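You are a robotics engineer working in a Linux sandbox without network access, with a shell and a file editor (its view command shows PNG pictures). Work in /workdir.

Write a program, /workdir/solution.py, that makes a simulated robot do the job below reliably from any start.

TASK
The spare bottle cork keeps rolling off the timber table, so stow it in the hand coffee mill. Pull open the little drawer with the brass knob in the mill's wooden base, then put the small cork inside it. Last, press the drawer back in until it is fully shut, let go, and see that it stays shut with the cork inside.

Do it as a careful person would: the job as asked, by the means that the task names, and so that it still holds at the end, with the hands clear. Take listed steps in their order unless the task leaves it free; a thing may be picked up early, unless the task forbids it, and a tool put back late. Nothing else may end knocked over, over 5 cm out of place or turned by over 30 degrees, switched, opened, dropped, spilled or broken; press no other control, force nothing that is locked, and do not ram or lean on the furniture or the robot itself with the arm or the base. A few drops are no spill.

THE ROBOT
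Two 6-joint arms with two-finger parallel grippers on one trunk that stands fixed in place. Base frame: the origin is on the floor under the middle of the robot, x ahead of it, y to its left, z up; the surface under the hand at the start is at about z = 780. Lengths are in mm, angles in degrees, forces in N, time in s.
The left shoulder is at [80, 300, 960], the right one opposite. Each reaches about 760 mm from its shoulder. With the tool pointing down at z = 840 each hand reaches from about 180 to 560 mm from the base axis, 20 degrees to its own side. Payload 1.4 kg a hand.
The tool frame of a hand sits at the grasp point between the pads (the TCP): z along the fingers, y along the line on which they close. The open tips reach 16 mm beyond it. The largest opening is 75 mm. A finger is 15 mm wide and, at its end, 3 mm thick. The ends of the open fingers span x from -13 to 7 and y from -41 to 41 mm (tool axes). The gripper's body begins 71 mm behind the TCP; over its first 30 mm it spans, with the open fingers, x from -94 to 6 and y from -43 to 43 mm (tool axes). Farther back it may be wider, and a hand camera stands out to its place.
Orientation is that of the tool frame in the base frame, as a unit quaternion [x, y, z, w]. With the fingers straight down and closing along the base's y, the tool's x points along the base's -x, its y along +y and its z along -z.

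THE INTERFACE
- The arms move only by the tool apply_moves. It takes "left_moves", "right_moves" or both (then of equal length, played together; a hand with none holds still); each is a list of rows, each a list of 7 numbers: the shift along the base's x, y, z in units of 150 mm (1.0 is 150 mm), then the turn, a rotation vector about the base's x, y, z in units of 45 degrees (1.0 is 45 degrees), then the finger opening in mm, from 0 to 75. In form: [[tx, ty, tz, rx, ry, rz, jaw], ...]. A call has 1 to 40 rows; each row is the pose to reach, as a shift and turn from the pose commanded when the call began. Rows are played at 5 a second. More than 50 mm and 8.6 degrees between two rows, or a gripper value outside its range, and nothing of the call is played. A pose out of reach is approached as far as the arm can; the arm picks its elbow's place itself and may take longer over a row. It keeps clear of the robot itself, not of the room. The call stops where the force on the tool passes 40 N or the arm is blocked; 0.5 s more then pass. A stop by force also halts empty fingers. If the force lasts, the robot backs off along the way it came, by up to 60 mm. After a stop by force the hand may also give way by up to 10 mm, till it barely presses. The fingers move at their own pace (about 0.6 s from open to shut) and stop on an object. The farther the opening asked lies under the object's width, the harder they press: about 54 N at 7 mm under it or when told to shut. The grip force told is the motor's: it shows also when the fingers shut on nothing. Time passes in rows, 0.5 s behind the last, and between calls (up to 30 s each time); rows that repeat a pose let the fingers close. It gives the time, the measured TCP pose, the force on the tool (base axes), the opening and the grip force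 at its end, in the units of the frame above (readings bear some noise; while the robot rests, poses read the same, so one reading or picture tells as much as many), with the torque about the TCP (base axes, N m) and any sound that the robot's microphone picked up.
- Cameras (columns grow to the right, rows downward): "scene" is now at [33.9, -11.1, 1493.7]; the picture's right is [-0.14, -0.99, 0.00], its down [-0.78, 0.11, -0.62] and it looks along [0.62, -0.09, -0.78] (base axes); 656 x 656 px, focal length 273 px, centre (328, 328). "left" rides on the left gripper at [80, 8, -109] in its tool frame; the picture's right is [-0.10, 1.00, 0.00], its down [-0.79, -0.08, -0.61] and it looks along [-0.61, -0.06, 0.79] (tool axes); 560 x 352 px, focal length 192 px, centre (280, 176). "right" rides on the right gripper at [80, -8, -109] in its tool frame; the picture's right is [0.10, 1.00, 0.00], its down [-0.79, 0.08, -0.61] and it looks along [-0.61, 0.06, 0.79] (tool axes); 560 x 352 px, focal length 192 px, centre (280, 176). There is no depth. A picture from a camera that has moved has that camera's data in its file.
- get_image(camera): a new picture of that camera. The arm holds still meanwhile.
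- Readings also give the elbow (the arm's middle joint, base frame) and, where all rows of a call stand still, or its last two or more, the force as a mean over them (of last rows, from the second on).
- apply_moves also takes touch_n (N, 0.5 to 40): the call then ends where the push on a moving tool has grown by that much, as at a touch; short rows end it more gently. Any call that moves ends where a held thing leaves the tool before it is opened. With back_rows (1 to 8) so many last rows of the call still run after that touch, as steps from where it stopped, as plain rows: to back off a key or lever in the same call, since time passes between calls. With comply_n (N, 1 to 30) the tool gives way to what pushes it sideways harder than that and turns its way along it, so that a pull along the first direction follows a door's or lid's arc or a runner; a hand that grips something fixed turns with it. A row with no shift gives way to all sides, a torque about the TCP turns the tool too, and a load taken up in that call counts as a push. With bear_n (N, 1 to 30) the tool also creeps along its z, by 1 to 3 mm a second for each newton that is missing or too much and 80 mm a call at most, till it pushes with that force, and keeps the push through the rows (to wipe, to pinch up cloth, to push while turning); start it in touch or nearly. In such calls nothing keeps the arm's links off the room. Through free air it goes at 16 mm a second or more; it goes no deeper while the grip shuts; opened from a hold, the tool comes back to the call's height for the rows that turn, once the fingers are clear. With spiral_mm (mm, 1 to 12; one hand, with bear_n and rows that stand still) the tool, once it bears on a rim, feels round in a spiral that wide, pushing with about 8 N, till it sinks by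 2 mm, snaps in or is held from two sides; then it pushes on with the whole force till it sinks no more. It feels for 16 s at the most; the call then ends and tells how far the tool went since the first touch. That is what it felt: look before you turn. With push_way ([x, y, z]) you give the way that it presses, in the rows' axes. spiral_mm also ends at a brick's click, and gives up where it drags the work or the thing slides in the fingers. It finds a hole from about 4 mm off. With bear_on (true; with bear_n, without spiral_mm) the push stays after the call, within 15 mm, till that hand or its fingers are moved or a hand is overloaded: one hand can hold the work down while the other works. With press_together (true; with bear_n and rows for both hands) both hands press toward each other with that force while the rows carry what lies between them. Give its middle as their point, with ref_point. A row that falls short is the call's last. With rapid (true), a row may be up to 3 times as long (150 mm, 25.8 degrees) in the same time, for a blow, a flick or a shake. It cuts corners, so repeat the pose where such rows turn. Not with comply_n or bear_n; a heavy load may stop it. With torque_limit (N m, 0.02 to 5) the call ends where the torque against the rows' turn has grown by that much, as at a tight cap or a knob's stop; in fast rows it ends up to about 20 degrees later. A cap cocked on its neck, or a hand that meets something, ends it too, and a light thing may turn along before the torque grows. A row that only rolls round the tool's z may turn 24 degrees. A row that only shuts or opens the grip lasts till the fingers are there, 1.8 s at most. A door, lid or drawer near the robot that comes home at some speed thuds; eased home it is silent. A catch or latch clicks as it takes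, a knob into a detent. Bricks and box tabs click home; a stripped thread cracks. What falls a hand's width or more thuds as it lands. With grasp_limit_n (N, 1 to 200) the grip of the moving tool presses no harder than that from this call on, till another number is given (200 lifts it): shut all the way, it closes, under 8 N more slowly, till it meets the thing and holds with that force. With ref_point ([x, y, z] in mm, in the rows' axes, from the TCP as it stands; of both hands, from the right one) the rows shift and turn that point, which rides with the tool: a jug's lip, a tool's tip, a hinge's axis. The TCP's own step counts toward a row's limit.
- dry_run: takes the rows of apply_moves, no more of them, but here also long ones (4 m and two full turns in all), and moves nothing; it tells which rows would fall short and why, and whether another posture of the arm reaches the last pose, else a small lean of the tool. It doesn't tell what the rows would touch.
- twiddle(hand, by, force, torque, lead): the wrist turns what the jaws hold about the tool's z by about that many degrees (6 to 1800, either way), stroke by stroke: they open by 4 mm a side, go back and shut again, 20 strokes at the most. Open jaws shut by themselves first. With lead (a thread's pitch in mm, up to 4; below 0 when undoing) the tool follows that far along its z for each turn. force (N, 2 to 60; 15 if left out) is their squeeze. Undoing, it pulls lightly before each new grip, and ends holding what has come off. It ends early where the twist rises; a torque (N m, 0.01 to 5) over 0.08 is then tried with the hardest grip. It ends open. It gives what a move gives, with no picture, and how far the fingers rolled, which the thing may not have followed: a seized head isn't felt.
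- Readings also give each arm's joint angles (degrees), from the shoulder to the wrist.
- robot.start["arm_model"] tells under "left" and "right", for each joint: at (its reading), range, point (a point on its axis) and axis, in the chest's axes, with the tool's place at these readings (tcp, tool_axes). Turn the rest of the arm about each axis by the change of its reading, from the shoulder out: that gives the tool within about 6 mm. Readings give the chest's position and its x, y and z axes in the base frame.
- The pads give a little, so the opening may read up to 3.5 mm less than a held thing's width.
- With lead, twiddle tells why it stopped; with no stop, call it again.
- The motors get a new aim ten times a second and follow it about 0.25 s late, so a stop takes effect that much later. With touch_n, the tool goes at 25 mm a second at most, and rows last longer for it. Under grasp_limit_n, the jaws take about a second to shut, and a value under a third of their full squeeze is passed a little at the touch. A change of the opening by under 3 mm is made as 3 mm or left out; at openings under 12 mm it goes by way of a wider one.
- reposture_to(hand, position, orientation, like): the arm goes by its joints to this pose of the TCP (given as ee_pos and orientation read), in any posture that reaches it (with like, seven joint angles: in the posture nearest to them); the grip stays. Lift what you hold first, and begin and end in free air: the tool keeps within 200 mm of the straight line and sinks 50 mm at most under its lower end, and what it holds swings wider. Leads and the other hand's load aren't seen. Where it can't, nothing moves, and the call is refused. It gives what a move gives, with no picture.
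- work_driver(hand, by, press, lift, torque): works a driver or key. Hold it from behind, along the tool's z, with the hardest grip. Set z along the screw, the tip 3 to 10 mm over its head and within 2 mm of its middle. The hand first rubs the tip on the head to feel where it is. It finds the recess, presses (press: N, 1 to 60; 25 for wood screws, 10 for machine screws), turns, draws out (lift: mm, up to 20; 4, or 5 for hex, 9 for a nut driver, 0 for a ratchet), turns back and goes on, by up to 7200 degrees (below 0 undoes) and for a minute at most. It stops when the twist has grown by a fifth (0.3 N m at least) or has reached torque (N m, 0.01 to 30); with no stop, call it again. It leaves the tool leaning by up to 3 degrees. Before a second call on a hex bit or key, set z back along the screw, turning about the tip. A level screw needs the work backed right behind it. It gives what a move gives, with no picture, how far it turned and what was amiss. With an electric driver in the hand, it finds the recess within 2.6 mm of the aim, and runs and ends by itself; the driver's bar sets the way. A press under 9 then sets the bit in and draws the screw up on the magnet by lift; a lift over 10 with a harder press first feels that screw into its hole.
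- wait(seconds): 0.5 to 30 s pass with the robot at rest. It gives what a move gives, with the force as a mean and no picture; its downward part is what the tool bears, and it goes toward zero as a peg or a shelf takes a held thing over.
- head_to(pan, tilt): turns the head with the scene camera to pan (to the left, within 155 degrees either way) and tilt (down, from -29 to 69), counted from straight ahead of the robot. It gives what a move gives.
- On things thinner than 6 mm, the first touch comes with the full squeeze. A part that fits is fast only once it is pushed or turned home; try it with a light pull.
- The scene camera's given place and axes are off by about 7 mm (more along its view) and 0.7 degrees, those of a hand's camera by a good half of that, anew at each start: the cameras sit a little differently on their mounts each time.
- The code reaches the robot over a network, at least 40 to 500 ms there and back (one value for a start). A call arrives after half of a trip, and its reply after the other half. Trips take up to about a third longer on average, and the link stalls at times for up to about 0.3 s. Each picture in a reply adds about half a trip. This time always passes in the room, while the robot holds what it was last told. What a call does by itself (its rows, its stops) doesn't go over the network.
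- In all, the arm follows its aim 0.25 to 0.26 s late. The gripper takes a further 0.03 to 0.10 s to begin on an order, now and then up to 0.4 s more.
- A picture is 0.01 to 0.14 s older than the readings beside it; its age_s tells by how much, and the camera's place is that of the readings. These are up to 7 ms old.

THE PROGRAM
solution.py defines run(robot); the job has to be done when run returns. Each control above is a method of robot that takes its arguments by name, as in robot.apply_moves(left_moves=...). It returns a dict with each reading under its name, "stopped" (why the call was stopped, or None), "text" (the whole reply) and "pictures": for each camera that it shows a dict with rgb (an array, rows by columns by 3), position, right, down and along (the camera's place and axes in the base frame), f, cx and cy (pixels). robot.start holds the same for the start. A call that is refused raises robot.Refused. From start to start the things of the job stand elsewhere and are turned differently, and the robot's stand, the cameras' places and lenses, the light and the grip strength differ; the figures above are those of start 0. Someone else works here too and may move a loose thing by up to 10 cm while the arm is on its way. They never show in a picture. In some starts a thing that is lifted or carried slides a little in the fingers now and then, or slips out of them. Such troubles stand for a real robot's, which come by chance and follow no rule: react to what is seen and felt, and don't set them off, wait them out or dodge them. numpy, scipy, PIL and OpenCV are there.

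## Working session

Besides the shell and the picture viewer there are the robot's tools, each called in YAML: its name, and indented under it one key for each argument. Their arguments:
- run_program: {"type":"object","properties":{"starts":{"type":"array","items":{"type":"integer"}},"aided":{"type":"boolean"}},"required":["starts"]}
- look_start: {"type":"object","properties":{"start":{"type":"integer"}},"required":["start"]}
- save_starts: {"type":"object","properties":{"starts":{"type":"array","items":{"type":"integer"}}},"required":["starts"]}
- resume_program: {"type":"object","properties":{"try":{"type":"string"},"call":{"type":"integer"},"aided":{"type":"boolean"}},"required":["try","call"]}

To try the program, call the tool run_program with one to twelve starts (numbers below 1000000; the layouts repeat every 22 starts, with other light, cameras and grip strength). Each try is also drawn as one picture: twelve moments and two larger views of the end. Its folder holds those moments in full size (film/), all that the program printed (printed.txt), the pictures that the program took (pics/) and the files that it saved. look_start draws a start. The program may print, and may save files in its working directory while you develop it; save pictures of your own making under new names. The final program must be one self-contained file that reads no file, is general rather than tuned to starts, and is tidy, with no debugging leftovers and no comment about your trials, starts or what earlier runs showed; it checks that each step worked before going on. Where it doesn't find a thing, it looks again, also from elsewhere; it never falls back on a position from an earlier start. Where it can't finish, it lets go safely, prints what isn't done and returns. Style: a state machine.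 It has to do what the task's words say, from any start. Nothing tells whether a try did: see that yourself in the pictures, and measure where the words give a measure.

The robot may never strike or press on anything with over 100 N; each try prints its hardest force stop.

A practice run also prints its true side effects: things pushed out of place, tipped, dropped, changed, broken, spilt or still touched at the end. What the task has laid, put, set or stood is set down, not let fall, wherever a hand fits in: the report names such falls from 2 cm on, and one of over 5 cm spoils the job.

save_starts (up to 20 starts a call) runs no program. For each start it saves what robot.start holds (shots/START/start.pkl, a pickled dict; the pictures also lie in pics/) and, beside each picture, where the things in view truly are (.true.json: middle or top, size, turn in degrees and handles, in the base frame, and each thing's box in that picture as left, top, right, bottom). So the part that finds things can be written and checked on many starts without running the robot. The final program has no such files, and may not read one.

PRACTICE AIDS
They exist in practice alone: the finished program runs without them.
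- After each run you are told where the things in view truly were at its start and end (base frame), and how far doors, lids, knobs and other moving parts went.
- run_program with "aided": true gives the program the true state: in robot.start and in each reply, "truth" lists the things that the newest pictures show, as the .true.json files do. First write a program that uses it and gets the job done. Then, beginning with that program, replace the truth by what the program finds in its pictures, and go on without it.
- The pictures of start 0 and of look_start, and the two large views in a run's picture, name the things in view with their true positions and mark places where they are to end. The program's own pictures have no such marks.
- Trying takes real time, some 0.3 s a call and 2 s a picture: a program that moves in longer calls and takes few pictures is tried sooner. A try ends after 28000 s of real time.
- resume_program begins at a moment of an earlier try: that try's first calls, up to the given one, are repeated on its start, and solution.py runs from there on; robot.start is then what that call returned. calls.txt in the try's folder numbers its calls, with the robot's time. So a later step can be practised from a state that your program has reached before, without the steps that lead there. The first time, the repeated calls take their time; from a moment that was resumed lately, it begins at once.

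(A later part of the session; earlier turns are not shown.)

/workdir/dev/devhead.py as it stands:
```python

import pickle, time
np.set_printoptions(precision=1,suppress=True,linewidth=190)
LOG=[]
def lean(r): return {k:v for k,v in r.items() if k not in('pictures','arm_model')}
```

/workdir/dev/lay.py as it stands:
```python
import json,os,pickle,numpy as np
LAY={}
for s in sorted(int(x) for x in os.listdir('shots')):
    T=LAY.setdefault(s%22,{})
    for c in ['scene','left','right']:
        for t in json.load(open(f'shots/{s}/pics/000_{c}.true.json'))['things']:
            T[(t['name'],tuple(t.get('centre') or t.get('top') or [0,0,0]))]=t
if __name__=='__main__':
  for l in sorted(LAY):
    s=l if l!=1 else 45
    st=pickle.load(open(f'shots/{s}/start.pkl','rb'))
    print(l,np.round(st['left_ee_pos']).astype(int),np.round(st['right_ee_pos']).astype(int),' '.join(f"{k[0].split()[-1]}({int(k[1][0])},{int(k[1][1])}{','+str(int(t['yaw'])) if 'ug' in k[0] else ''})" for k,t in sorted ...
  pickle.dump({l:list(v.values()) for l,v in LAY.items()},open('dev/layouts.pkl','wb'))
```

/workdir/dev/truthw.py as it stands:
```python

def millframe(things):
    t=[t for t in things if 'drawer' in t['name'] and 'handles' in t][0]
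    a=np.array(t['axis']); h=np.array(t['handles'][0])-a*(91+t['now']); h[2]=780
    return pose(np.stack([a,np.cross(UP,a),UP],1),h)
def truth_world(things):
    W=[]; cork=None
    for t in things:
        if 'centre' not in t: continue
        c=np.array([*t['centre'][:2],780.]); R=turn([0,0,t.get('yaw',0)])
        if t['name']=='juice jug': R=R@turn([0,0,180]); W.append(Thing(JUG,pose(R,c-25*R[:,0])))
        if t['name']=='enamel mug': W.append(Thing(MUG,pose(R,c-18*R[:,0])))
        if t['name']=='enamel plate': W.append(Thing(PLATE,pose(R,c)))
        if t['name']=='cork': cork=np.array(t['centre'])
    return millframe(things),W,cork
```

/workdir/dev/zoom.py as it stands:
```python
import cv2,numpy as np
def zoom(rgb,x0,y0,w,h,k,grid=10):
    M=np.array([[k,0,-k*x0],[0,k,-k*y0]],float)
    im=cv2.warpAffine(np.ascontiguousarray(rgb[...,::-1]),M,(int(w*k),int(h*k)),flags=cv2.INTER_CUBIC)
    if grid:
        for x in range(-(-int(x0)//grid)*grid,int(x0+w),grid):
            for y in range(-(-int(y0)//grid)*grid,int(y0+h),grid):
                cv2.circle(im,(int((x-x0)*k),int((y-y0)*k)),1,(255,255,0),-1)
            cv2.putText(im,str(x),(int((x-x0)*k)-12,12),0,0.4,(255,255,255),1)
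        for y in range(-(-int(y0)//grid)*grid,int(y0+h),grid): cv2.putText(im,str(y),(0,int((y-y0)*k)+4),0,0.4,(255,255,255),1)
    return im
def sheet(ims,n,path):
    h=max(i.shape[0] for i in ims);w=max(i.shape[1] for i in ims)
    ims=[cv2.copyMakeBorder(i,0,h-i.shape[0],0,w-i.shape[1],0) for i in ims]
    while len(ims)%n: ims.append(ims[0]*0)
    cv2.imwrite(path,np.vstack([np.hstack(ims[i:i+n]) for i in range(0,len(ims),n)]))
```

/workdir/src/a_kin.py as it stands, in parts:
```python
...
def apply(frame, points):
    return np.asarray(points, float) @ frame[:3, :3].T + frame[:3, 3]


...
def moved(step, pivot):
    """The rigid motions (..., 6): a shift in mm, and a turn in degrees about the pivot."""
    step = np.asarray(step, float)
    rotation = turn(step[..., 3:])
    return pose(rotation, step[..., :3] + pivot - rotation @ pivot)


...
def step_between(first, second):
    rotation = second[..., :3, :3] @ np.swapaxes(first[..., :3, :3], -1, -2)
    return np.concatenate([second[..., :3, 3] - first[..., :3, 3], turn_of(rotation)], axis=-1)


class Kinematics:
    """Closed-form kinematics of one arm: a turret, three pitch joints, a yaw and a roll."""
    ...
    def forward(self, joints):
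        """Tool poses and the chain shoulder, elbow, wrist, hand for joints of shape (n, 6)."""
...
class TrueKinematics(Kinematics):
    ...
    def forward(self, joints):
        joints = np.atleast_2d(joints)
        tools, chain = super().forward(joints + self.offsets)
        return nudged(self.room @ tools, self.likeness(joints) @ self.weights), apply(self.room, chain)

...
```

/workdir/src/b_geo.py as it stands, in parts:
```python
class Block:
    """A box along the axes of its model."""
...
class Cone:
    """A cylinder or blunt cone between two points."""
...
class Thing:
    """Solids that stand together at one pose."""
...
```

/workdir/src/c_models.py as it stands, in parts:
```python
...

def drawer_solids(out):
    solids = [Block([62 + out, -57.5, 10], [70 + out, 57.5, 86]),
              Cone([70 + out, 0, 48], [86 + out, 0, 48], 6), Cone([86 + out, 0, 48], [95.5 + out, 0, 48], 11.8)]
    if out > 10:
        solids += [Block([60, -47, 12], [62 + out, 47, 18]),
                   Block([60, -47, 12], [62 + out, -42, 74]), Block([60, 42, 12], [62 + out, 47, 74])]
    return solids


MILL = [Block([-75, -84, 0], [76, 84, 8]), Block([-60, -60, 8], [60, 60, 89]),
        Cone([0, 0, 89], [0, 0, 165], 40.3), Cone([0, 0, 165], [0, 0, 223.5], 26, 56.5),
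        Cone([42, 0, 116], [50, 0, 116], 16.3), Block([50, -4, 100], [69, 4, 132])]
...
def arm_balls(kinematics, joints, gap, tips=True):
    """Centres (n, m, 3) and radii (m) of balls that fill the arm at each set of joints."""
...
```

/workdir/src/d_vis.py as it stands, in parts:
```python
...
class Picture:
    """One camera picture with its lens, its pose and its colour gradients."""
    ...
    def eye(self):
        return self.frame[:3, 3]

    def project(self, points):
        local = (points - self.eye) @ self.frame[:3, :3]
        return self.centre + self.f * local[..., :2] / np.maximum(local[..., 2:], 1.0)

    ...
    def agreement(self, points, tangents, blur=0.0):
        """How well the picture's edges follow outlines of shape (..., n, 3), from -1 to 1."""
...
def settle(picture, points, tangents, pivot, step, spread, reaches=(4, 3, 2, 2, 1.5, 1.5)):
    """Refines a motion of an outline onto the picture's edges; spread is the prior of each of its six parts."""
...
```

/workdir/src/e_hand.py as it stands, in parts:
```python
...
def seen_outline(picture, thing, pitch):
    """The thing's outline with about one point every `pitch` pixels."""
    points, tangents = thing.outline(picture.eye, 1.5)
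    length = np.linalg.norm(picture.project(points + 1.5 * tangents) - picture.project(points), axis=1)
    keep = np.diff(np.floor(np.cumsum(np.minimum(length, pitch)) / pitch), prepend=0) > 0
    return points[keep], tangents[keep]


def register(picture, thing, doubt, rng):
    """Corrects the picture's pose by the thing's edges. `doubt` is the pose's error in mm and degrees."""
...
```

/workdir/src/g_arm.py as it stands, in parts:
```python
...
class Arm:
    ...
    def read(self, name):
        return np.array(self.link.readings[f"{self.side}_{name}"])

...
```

View /workdir/dev/m1.png

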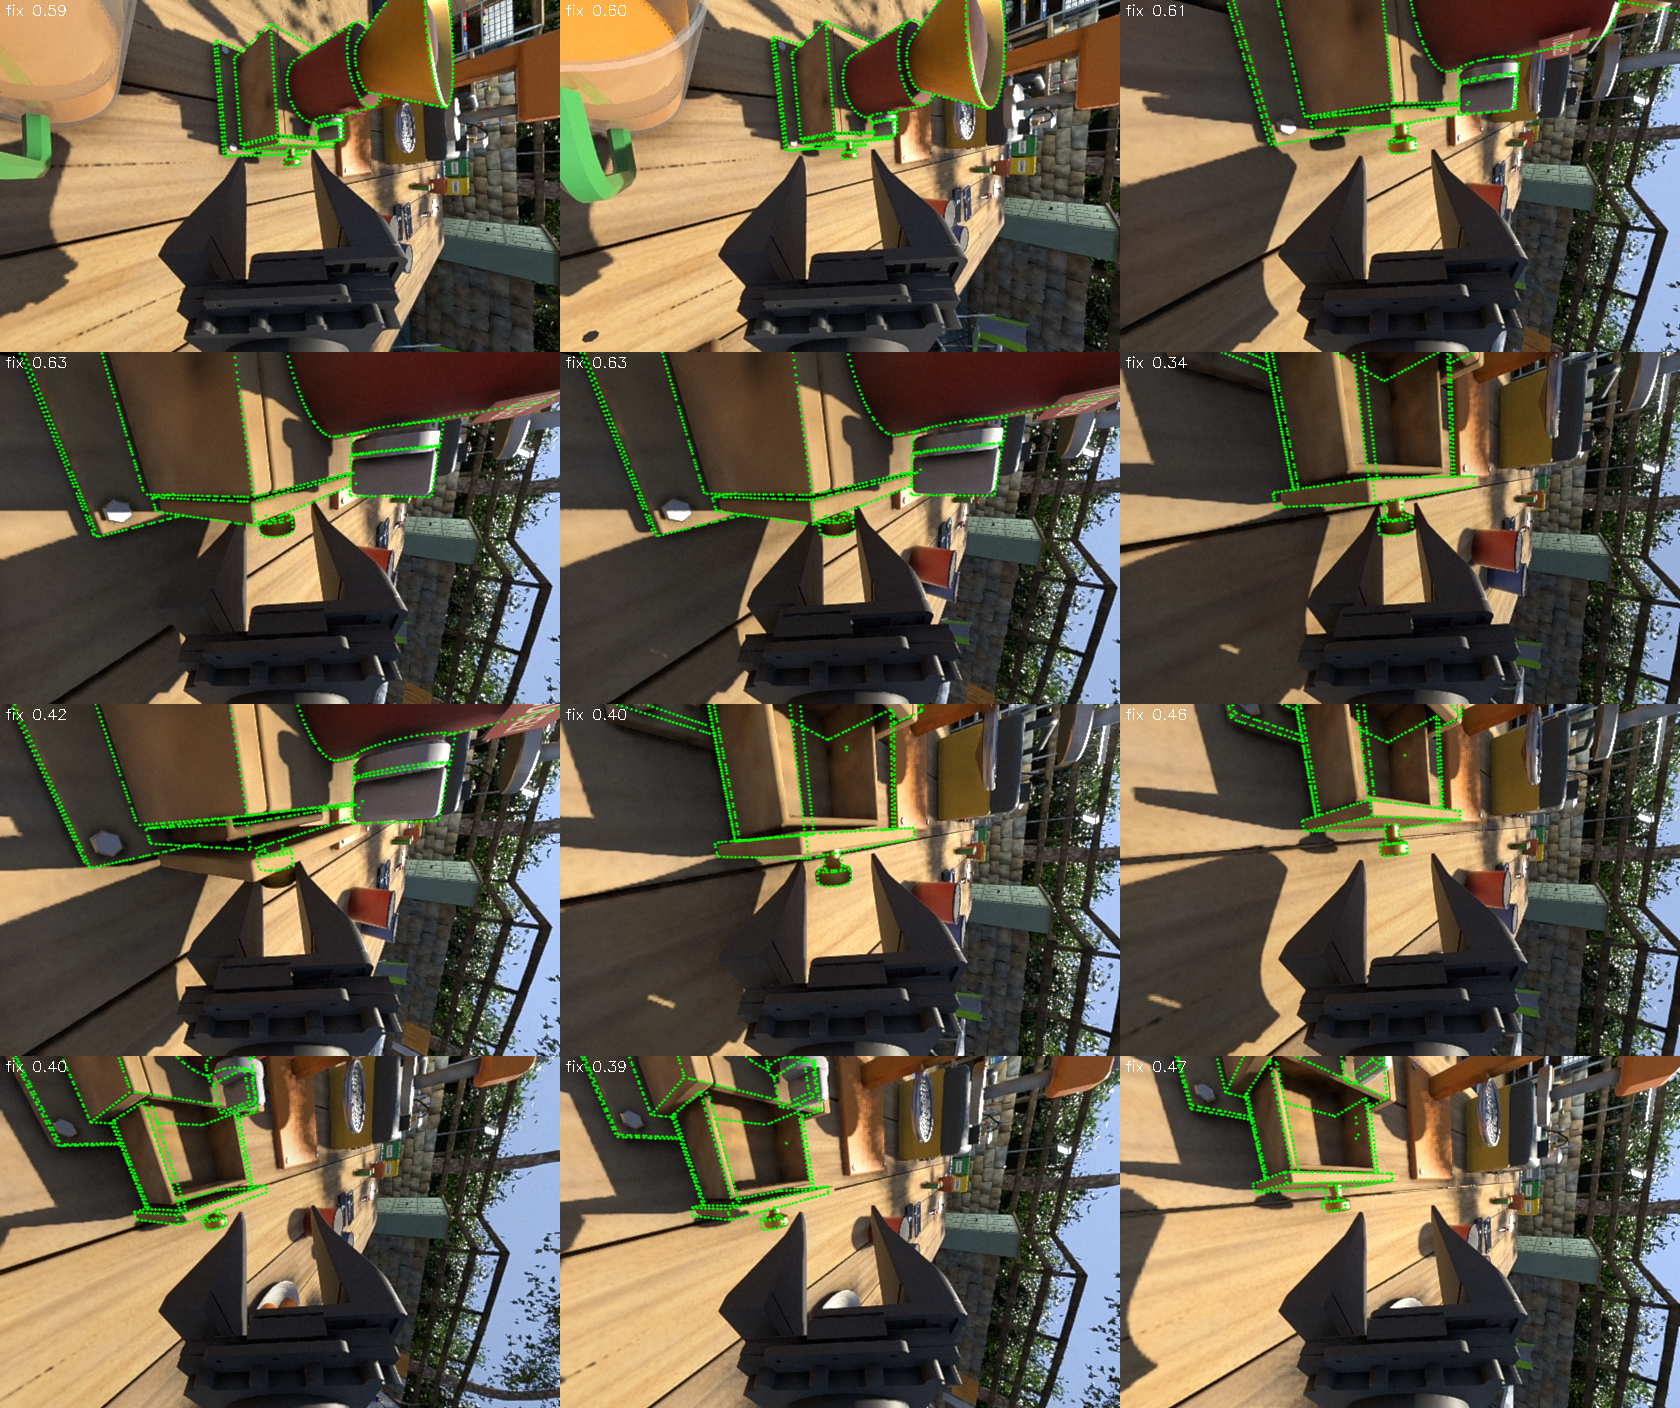

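```bash
cd /workdir; cat > dev/t8.py <<'EOF'
exec(open('dev/show.py').read().split("if __name__")[0])
LG=pickle.load(open('runs/007_start13/log.pkl','rb'))
st=pickle.load(open('shots/13/start.pkl','rb')); k=Kinematics('left',st)
TA=[];LA=[]
for e in LG:
    if e['kind']!='move' or e['side']!='left' or e['read']['left_finger_gap']>30: continue
    q=e['joints']; T=k.forward(q+np.vstack([np.zeros(6),.1*np.eye(6)]))[0]; J=step_between(T[:1],T[1:])/.1
    TA.append(J[:,:3]*57.3/1000@e['read']['left_wrist_force']+J[:,3:]@e['read']['left_torque']); LA.append(np.radians(e['aim']-q))
TA=np.array(TA);LA=np.array(LA)
for j in range(6): print(j,np.polyfit(LA[:,j],TA[:,j],1).round(2),np.corrcoef(LA[:,j],TA[:,j])[0,1])
L=[e for e in LG if 'rgb' in e]
def mk(e):
    p=Picture(dict(rgb=e['rgb'],f=e['f'],cx=280,cy=176,right=[1,0,0],down=[0,1,0],along=[0,0,1],position=[0,0,0])); p.frame=e['f0'].copy(); p.free=e['free'].astype(np.float32); return p
rng=np.random.default_rng(0)
def tray(out,w=48,t=6,top=66,bot=12,x=59):
    return [Block([60,-w,bot],[x+out,w,18]),Block([60,-w,bot],[x+out,-w+t,top]),Block([60,w-t,bot],[x+out,w,top]),Block([x-t+out,-w,bot],[x+out,w,top])]
P=[]
for i,out in((5,71),(7,69.9),(8,69.9),(9,69.9),(10,69.9),(11,69.9)):
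    p=mk(L[i]); s=register(p,Thing(MILL+drawer_solids(out)[:3]+tray(out),L[i]['mill']),(5,1.3),rng); P.append((p,out)); print(i,s,step_between(L[i]['f0'],p.frame))
M=L[0]['mill']
for name,vals in dict(w=np.arange(45,52,1.),top=np.arange(62,72,1.),bot=np.arange(9,17,1.),x=np.arange(56,63,1.),t=[4,5,6,7,8]).items():
    print(name,[(float(v),round(float(np.mean([p.agreement(*seen_outline(p,Thing(MILL+drawer_solids(o)[:3]+tray(o,**{name:v}),M),2)) for p,o in P])),3)) for v in vals])
ims=[]
for p,o in P[1::2]+P[2:3]:
    im=zoom(p.rgb,110,0,260,200,3,0)
    for u in p.project(seen_outline(p,Thing(MILL+drawer_solids(o)[:3]+tray(o),M),5)[0]): cv2.circle(im,tuple(int(v*3*8) for v in u-[110,0]),8,(0,255,0),-1,cv2.LINE_AA,3)
    ims.append(im)
sheet(ims,2,'dev/m1.png')
EOF
python dev/t8.py
```

```text
0 [-105.6   -0.2] -0.9798819129393374
1 [35.3 -0.6] 0.7953225237959843
2 [-76.8   0.7] -0.8743470993022184
3 [-29.8  -0.1] -0.8347690643928675
4 [-37.8  -0.3] -0.796919333565734
5 [-15.2   0. ] -0.7924944811409825
5 0.5160942143922059 [-5.9  1.   0.6  1.8 -1.5  1.3]
7 0.4910125183236009 [-1.2  0.4  0.9  1.2 -0.6  0.5]
8 0.533505807601253 [-1.5  1.5  2.6  2.  -0.3  0.3]
9 0.4844856201840898 [-4.1  0.3 -0.7  0.5 -0.7  0.2]
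10 0.49806890108164453 [ 4.3  6.4 -1.9 -0.4  1.1  0.5]
11 0.5580960889676493 [-1.5  4.   1.2  0.5 -1.   0.6]
w [(45.0, 0.461), (46.0, 0.47), (47.0, 0.48), (48.0, 0.494), (49.0, 0.471), (50.0, 0.454), (51.0, 0.433)]
top [(62.0, 0.483), (63.0, 0.491), (64.0, 0.497), (65.0, 0.496), (66.0, 0.494), (67.0, 0.483), (68.0, 0.47), (69.0, 0.457), (70.0, 0.442), (71.0, 0.431)]
bot [(9.0, 0.483), (10.0, 0.486), (11.0, 0.492), (12.0, 0.494), (13.0, 0.492), (14.0, 0.488), (15.0, 0.484), (16.0, 0.478)]
x [(56.0, 0.471), (57.0, 0.495), (58.0, 0.498), (59.0, 0.494), (60.0, 0.48), (61.0, 0.451), (62.0, 0.445)]
t [(4.0, 0.496), (5.0, 0.493), (6.0, 0.494), (7.0, 0.492), (8.0, 0.482)]
```

View /workdir/dev/m1.png

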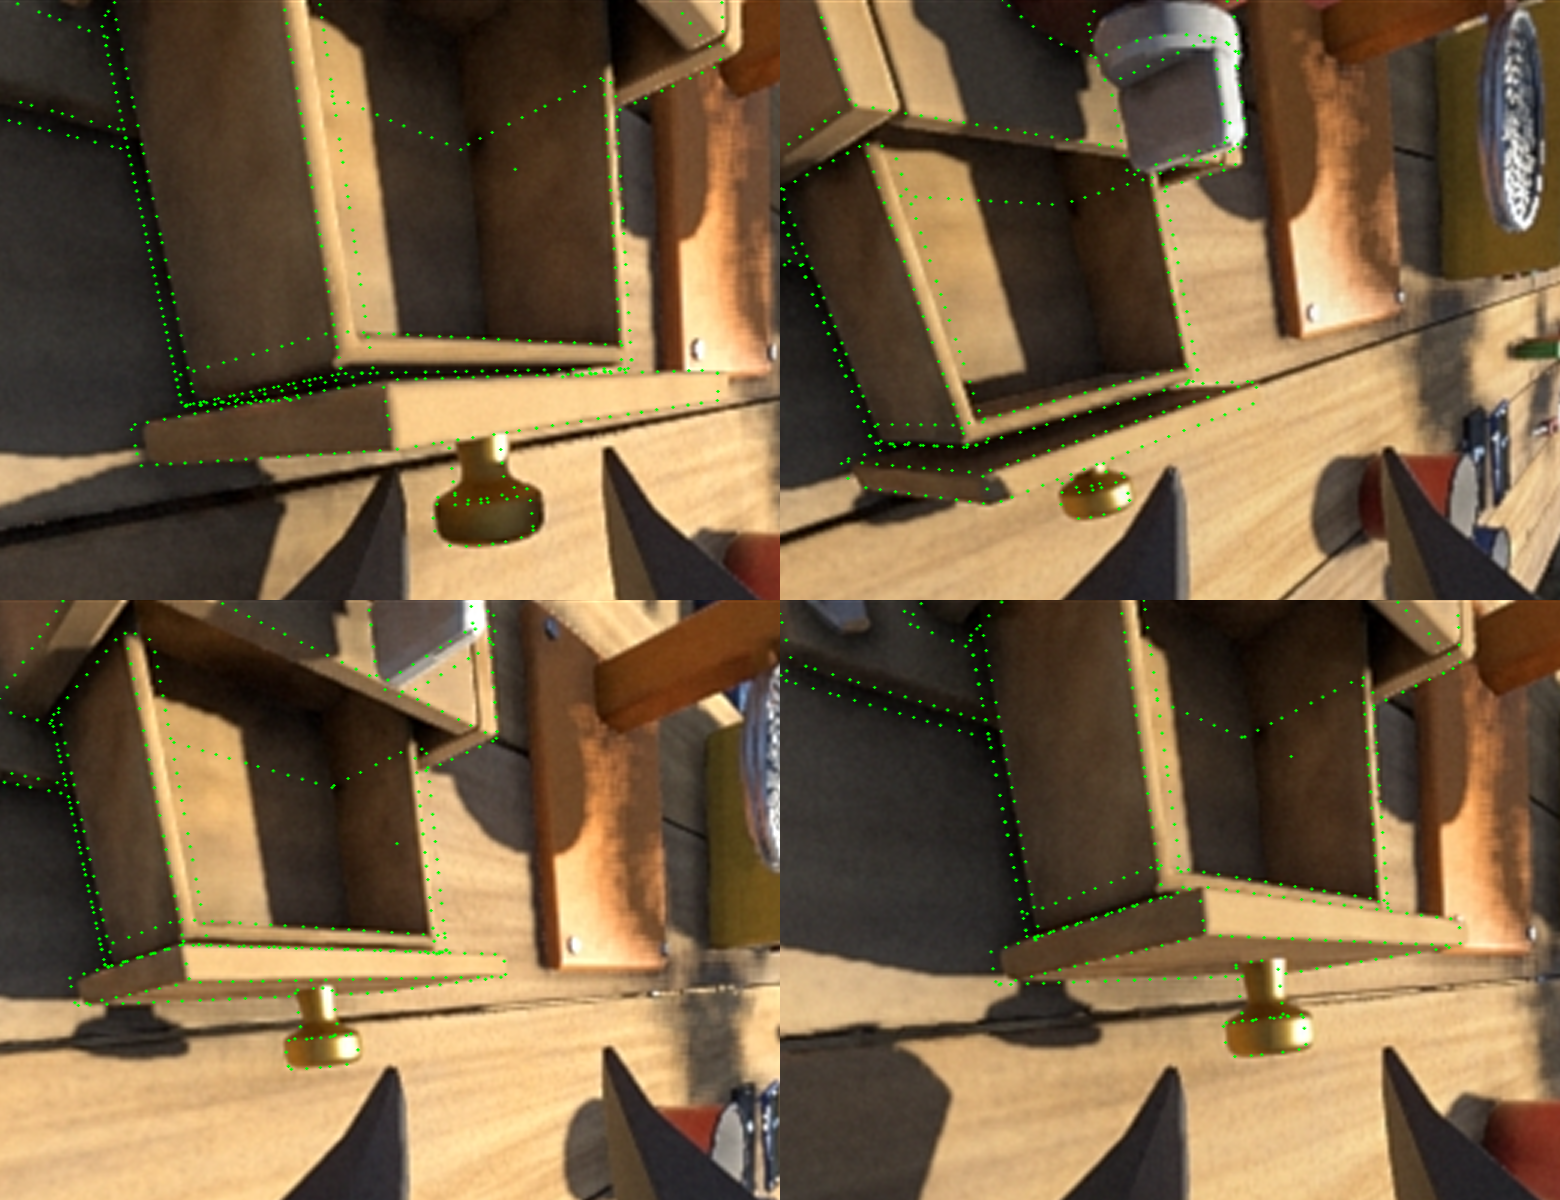

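```bash
cd /workdir; cat > dev/t9.py <<'EOF'
exec(open('dev/t8.py').read().split("P=[]")[0])
par=dict(w=47,t=3,top=65,bot=13,x=58,pw=57.5,pl=11,pt=86,px0=62,px1=70)
def model(o,w,t,top,bot,x,pw,pl,pt,px0,px1):
    b=-42+o
    return Thing(MILL+[Block([px0+o,-pw,pl],[px1+o,pw,pt])]+drawer_solids(o)[1:3]+([Block([b,-w,bot],[x+o,-w+t,top]),Block([b,w-t,bot],[x+o,w,top]),Block([x-t+o,-w+1,bot+1],[x+o,w-1,top])] if o>5 else []),M)
P=[]
for i,out in((0,0),(2,0),(3,0),(6,11.7),(5,71),(7,69.9),(8,69.9),(9,69.9),(10,69.9),(11,69.9)):
    p=mk(L[i]); s=register(p,model(out,**par),(5,1.3),rng); P.append((p,out)); print(i,s,step_between(L[i]['f0'],p.frame))
def ev(par,keep=False):
    S=[]
    for p,o in P:
        st,s=settle(p,*seen_outline(p,model(o,**par),1.5),p.eye,np.zeros(6),[3]*3+[1]*3,(2,1.5,1.5)); S.append(s)
        if keep: p.frame=np.linalg.inv(moved(st,p.eye))@p.frame
    return np.mean(S)
for it in range(4):
    for n in par:
        d=1 if it<2 else .5
        v=[ev({**par,n:par[n]+x}) for x in(-d,0,d)]; par[n]+=d*(np.argmax(v)-1)
    print(ev(par,True),{k:float(v) for k,v in par.items()})
EOF
python dev/t9.py | tail -14
```

```text
0 [-105.6   -0.2] -0.9798819129393374
1 [35.3 -0.6] 0.7953225237959843
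2 [-76.8   0.7] -0.8743470993022184
3 [-29.8  -0.1] -0.8347690643928675
4 [-37.8  -0.3] -0.796919333565734
5 [-15.2   0. ] -0.7924944811409825Traceback (most recent call last):
  File "/workdir/dev/t9.py", line 8, in <module>
    p=mk(L[i]); s=register(p,model(out,**par),(5,1.3),rng); P.append((p,out)); print(i,s,step_between(L[i]['f0'],p.frame))
                             ~~~~~^^^^^^^^^^^
  File "/workdir/dev/t9.py", line 5, in model
    return Thing(MILL+[Block([px0+o,-pw,pl],[px1+o,pw,pt])]+drawer_solids(o)[1:3]+([Block([b,-w,bot],[x+o,-w+t,top]),Block([b,w-t,bot],[x+o,w,top]),Block([x-t+o,-w+1,bot+1],[x+o,w-1,top])] if o>5 else []),M)
                                                                                                                                                                                                             ^
NameError: name 'M' is not defined
```

```bash
cd /workdir; sed -i 's/^par=dict/M=L[0]["mill"]\npar=dict/' dev/t9.py; python dev/t9.py | tail -14
```

```text
0 0.6044631450529849 [ 7.2 -0.5  4.6  3.   2.  -1.8]
2 0.6136393218154771 [-4.6 -1.3 -2.6  0.  -0.9  0.2]
3 0.6307239322789963 [ 0.5 -1.2 -0.3 -0.3 -0.5  0.2]
6 0.5923706901571045 [-1.9 -1.1  0.6  0.4 -0.9 -0. ]
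5 0.5213317023317715 [-0.4  1.8  4.2  1.3  0.8  0.7]
7 0.515337392740297 [-0.3  0.7  3.6  1.1  0.7  0.2]
8 0.5083924014372659 [-2.2  1.2  6.4  1.7  0.5  0.4]
9 0.4857079287169295 [-2.7  0.7 -1.6  0.4 -0.3  0.1]
10 0.5226570484787088 [-0.6  4.  -6.9  0.8 -1.   0.3]
11 0.5224962162407841 [-2.1  3.8  0.9  0.6 -1.1  0.5]
0.578702597174342 {'w': 46.0, 't': 4.0, 'top': 64.0, 'bot': 13.0, 'x': 58.0, 'pw': 56.5, 'pl': 12.0, 'pt': 85.0, 'px0': 63.0, 'px1': 70.0}
0.5846175333727327 {'w': 47.0, 't': 4.0, 'top': 64.0, 'bot': 14.0, 'x': 58.0, 'pw': 56.5, 'pl': 13.0, 'pt': 85.0, 'px0': 63.0, 'px1': 70.0}
0.59127532019377 {'w': 47.0, 't': 4.0, 'top': 63.5, 'bot': 14.5, 'x': 57.5, 'pw': 56.5, 'pl': 12.5, 'pt': 84.5, 'px0': 62.5, 'px1': 70.0}
0.5918035221027281 {'w': 46.5, 't': 4.0, 'top': 63.0, 'bot': 14.5, 'x': 57.5, 'pw': 56.5, 'pl': 12.5, 'pt': 84.5, 'px0': 62.5, 'px1': 70.0}
```

```bash
cd /workdir; python - <<'EOF'
p='/workdir/src/c_models.py'; s=open(p).read()
i=s.index('def drawer_solids'); j=s.index('MILL = ')
s=s[:i]+'''def drawer_solids(out):
    solids = [Block([62.5 + out, -57, 12], [70 + out, 57, 85]),
              Cone([70 + out, 0, 48], [86 + out, 0, 48], 6), Cone([86 + out, 0, 48], [95.5 + out, 0, 48], 11.8)]
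    if out > 5:
        solids += [Block([out - 42, y - 2, 14], [out + 57.5, y + 2, 63.5]) for y in (-44.5, 44.5)]
        solids.append(Block([out + 53.5, -45.5, 15], [out + 57.5, 45.5, 63.5]))
    return solids


'''+s[j:]
open(p,'w').write(s)
EOF
cat > dev/data.py <<'EOF'
import os,json
exec(open('dev/show.py').read().split("if __name__")[0])
exec(open('dev/truthw.py').read())
LAYS=pickle.load(open('dev/layouts.pkl','rb'))
STARTS=sorted(int(x) for x in os.listdir('shots'))
def load(s,cam='scene'):
    st=pickle.load(open(f'shots/{s}/start.pkl','rb')); p=Picture(st['pictures'][cam])
    if cam=='scene':
        for side in('left','right'):
            c,r=arm_balls(Kinematics(side,st),np.delete(st[side+'_joint angles'],2),75)
            for u,d,rr in zip(p.project(c[0]),(c[0]-p.eye)@p.frame[:3,2],r): cv2.circle(p.free,tuple(int(v) for v in u),int((rr+3)*p.f/d),0,-1)
    return st,p,truth_world(LAYS[s%22])
EOF
cat > dev/t10.py <<'EOF'
exec(open('dev/data.py').read())
ims=[]
for s in STARTS[:48:2]:
    st,p,(M,W,c)=load(s); u=p.project(apply(M,[70,-60,50])); k=300/p.f*1.75
    ims.append(zoom(p.rgb,u[0]-130/k,u[1]-130/k,260/k,260/k,k,0))
sheet(ims,6,'dev/m1.png')
EOF
python dev/t10.py
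```

```text
(no output)
```

View /workdir/dev/m1.png

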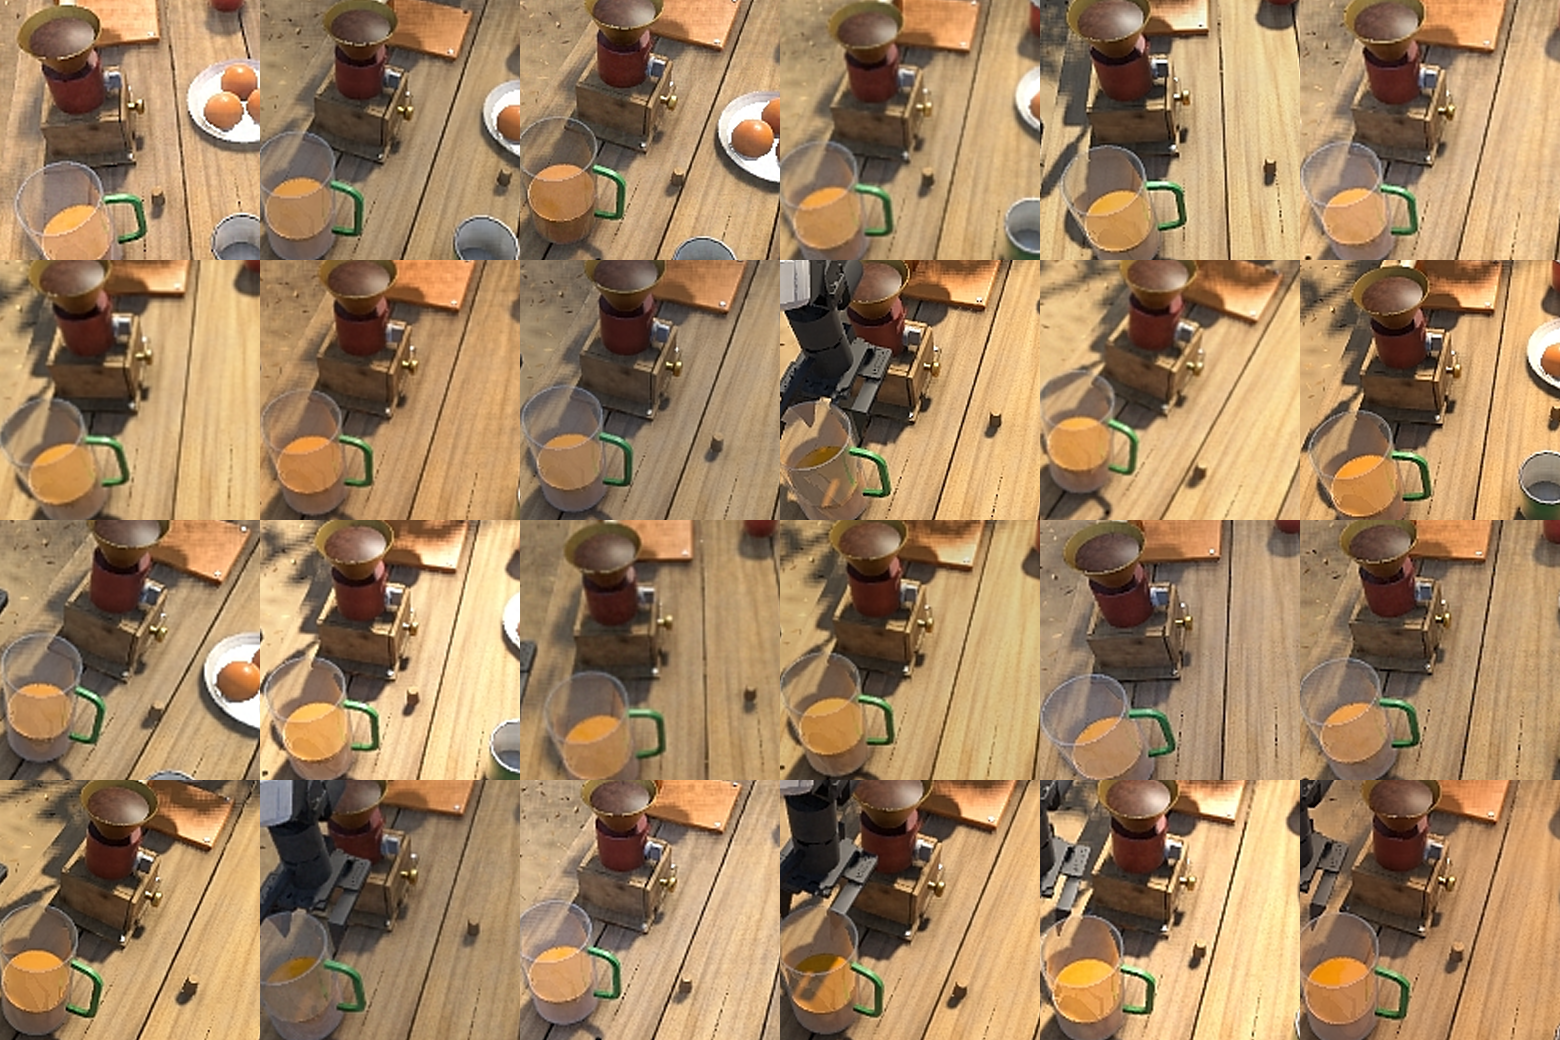

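save_starts:
  starts: [200,201,202,203,204,205,206,207,208,209,210,211,212,213,214,215,216,217,218,219]

```text
shots/200: start.pkl, pics/000_scene.true.json, pics/000_right.true.json, pics/000_left.true.json
shots/201: start.pkl, pics/000_scene.true.json, pics/000_right.true.json, pics/000_left.true.json
shots/202: start.pkl, pics/000_scene.true.json, pics/000_right.true.json, pics/000_left.true.json
shots/203: start.pkl, pics/000_scene.true.json, pics/000_right.true.json, pics/000_left.true.json
shots/204: start.pkl, pics/000_scene.true.json, pics/000_right.true.json, pics/000_left.true.json
shots/205: start.pkl, pics/000_scene.true.json, pics/000_right.true.json, pics/000_left.true.json
shots/206: start.pkl, pics/000_scene.true.json, pics/000_right.true.json, pics/000_left.true.json
shots/207: start.pkl, pics/000_scene.true.json, pics/000_right.true.json, pics/000_left.true.json
shots/208: start.pkl, pics/000_scene.true.json, pics/000_right.true.json, pics/000_left.true.json
shots/209: start.pkl, pics/000_scene.true.json, pics/000_right.true.json, pics/000_left.true.json
shots/210: start.pkl, pics/000_scene.true.json, pics/000_right.true.json, pics/000_left.true.json
shots/211: start.pkl, pics/000_scene.true.json, pics/000_right.true.json, pics/000_left.true.json
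shots/212: start.pkl, pics/000_scene.true.json, pics/000_right.true.json, pics/000_left.true.json
shots/213: start.pkl, pics/000_scene.true.json, pics/000_right.true.json, pics/000_left.true.json
shots/214: start.pkl, pics/000_scene.true.json, pics/000_right.true.json, pics/000_left.true.json
shots/215: start.pkl, pics/000_scene.true.json, pics/000_right.true.json, pics/000_left.true.json
shots/216: start.pkl, pics/000_scene.true.json, pics/000_right.true.json, pics/000_left.true.json
shots/217: start.pkl, pics/000_scene.true.json, pics/000_right.true.json, pics/000_left.true.json
shots/218: start.pkl, pics/000_scene.true.json, pics/000_right.true.json, pics/000_left.true.json
shots/219: start.pkl, pics/000_scene.true.json, pics/000_right.true.json, pics/000_left.true.json
```

```bash
cd /workdir; python dev/lay.py >/dev/null; cat > dev/t10.py <<'EOF'
exec(open('dev/data.py').read())
ims=[]
for s in [10,32,54,208,4,200,205,211,214,216,218,219]:
    st,p,(M,W,c)=load(s); u=p.project(apply(M,[250,-100,50])); k=300/p.f*1.25
    ims.append(zoom((p.rgb*(.7+.3*p.free[...,None])).astype('u1'),u[0]-200/k,u[1]-170/k,400/k,330/k,k,0))
sheet(ims,4,'dev/m1.png')
EOF
python dev/t10.py
```

```text
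(no output)
```

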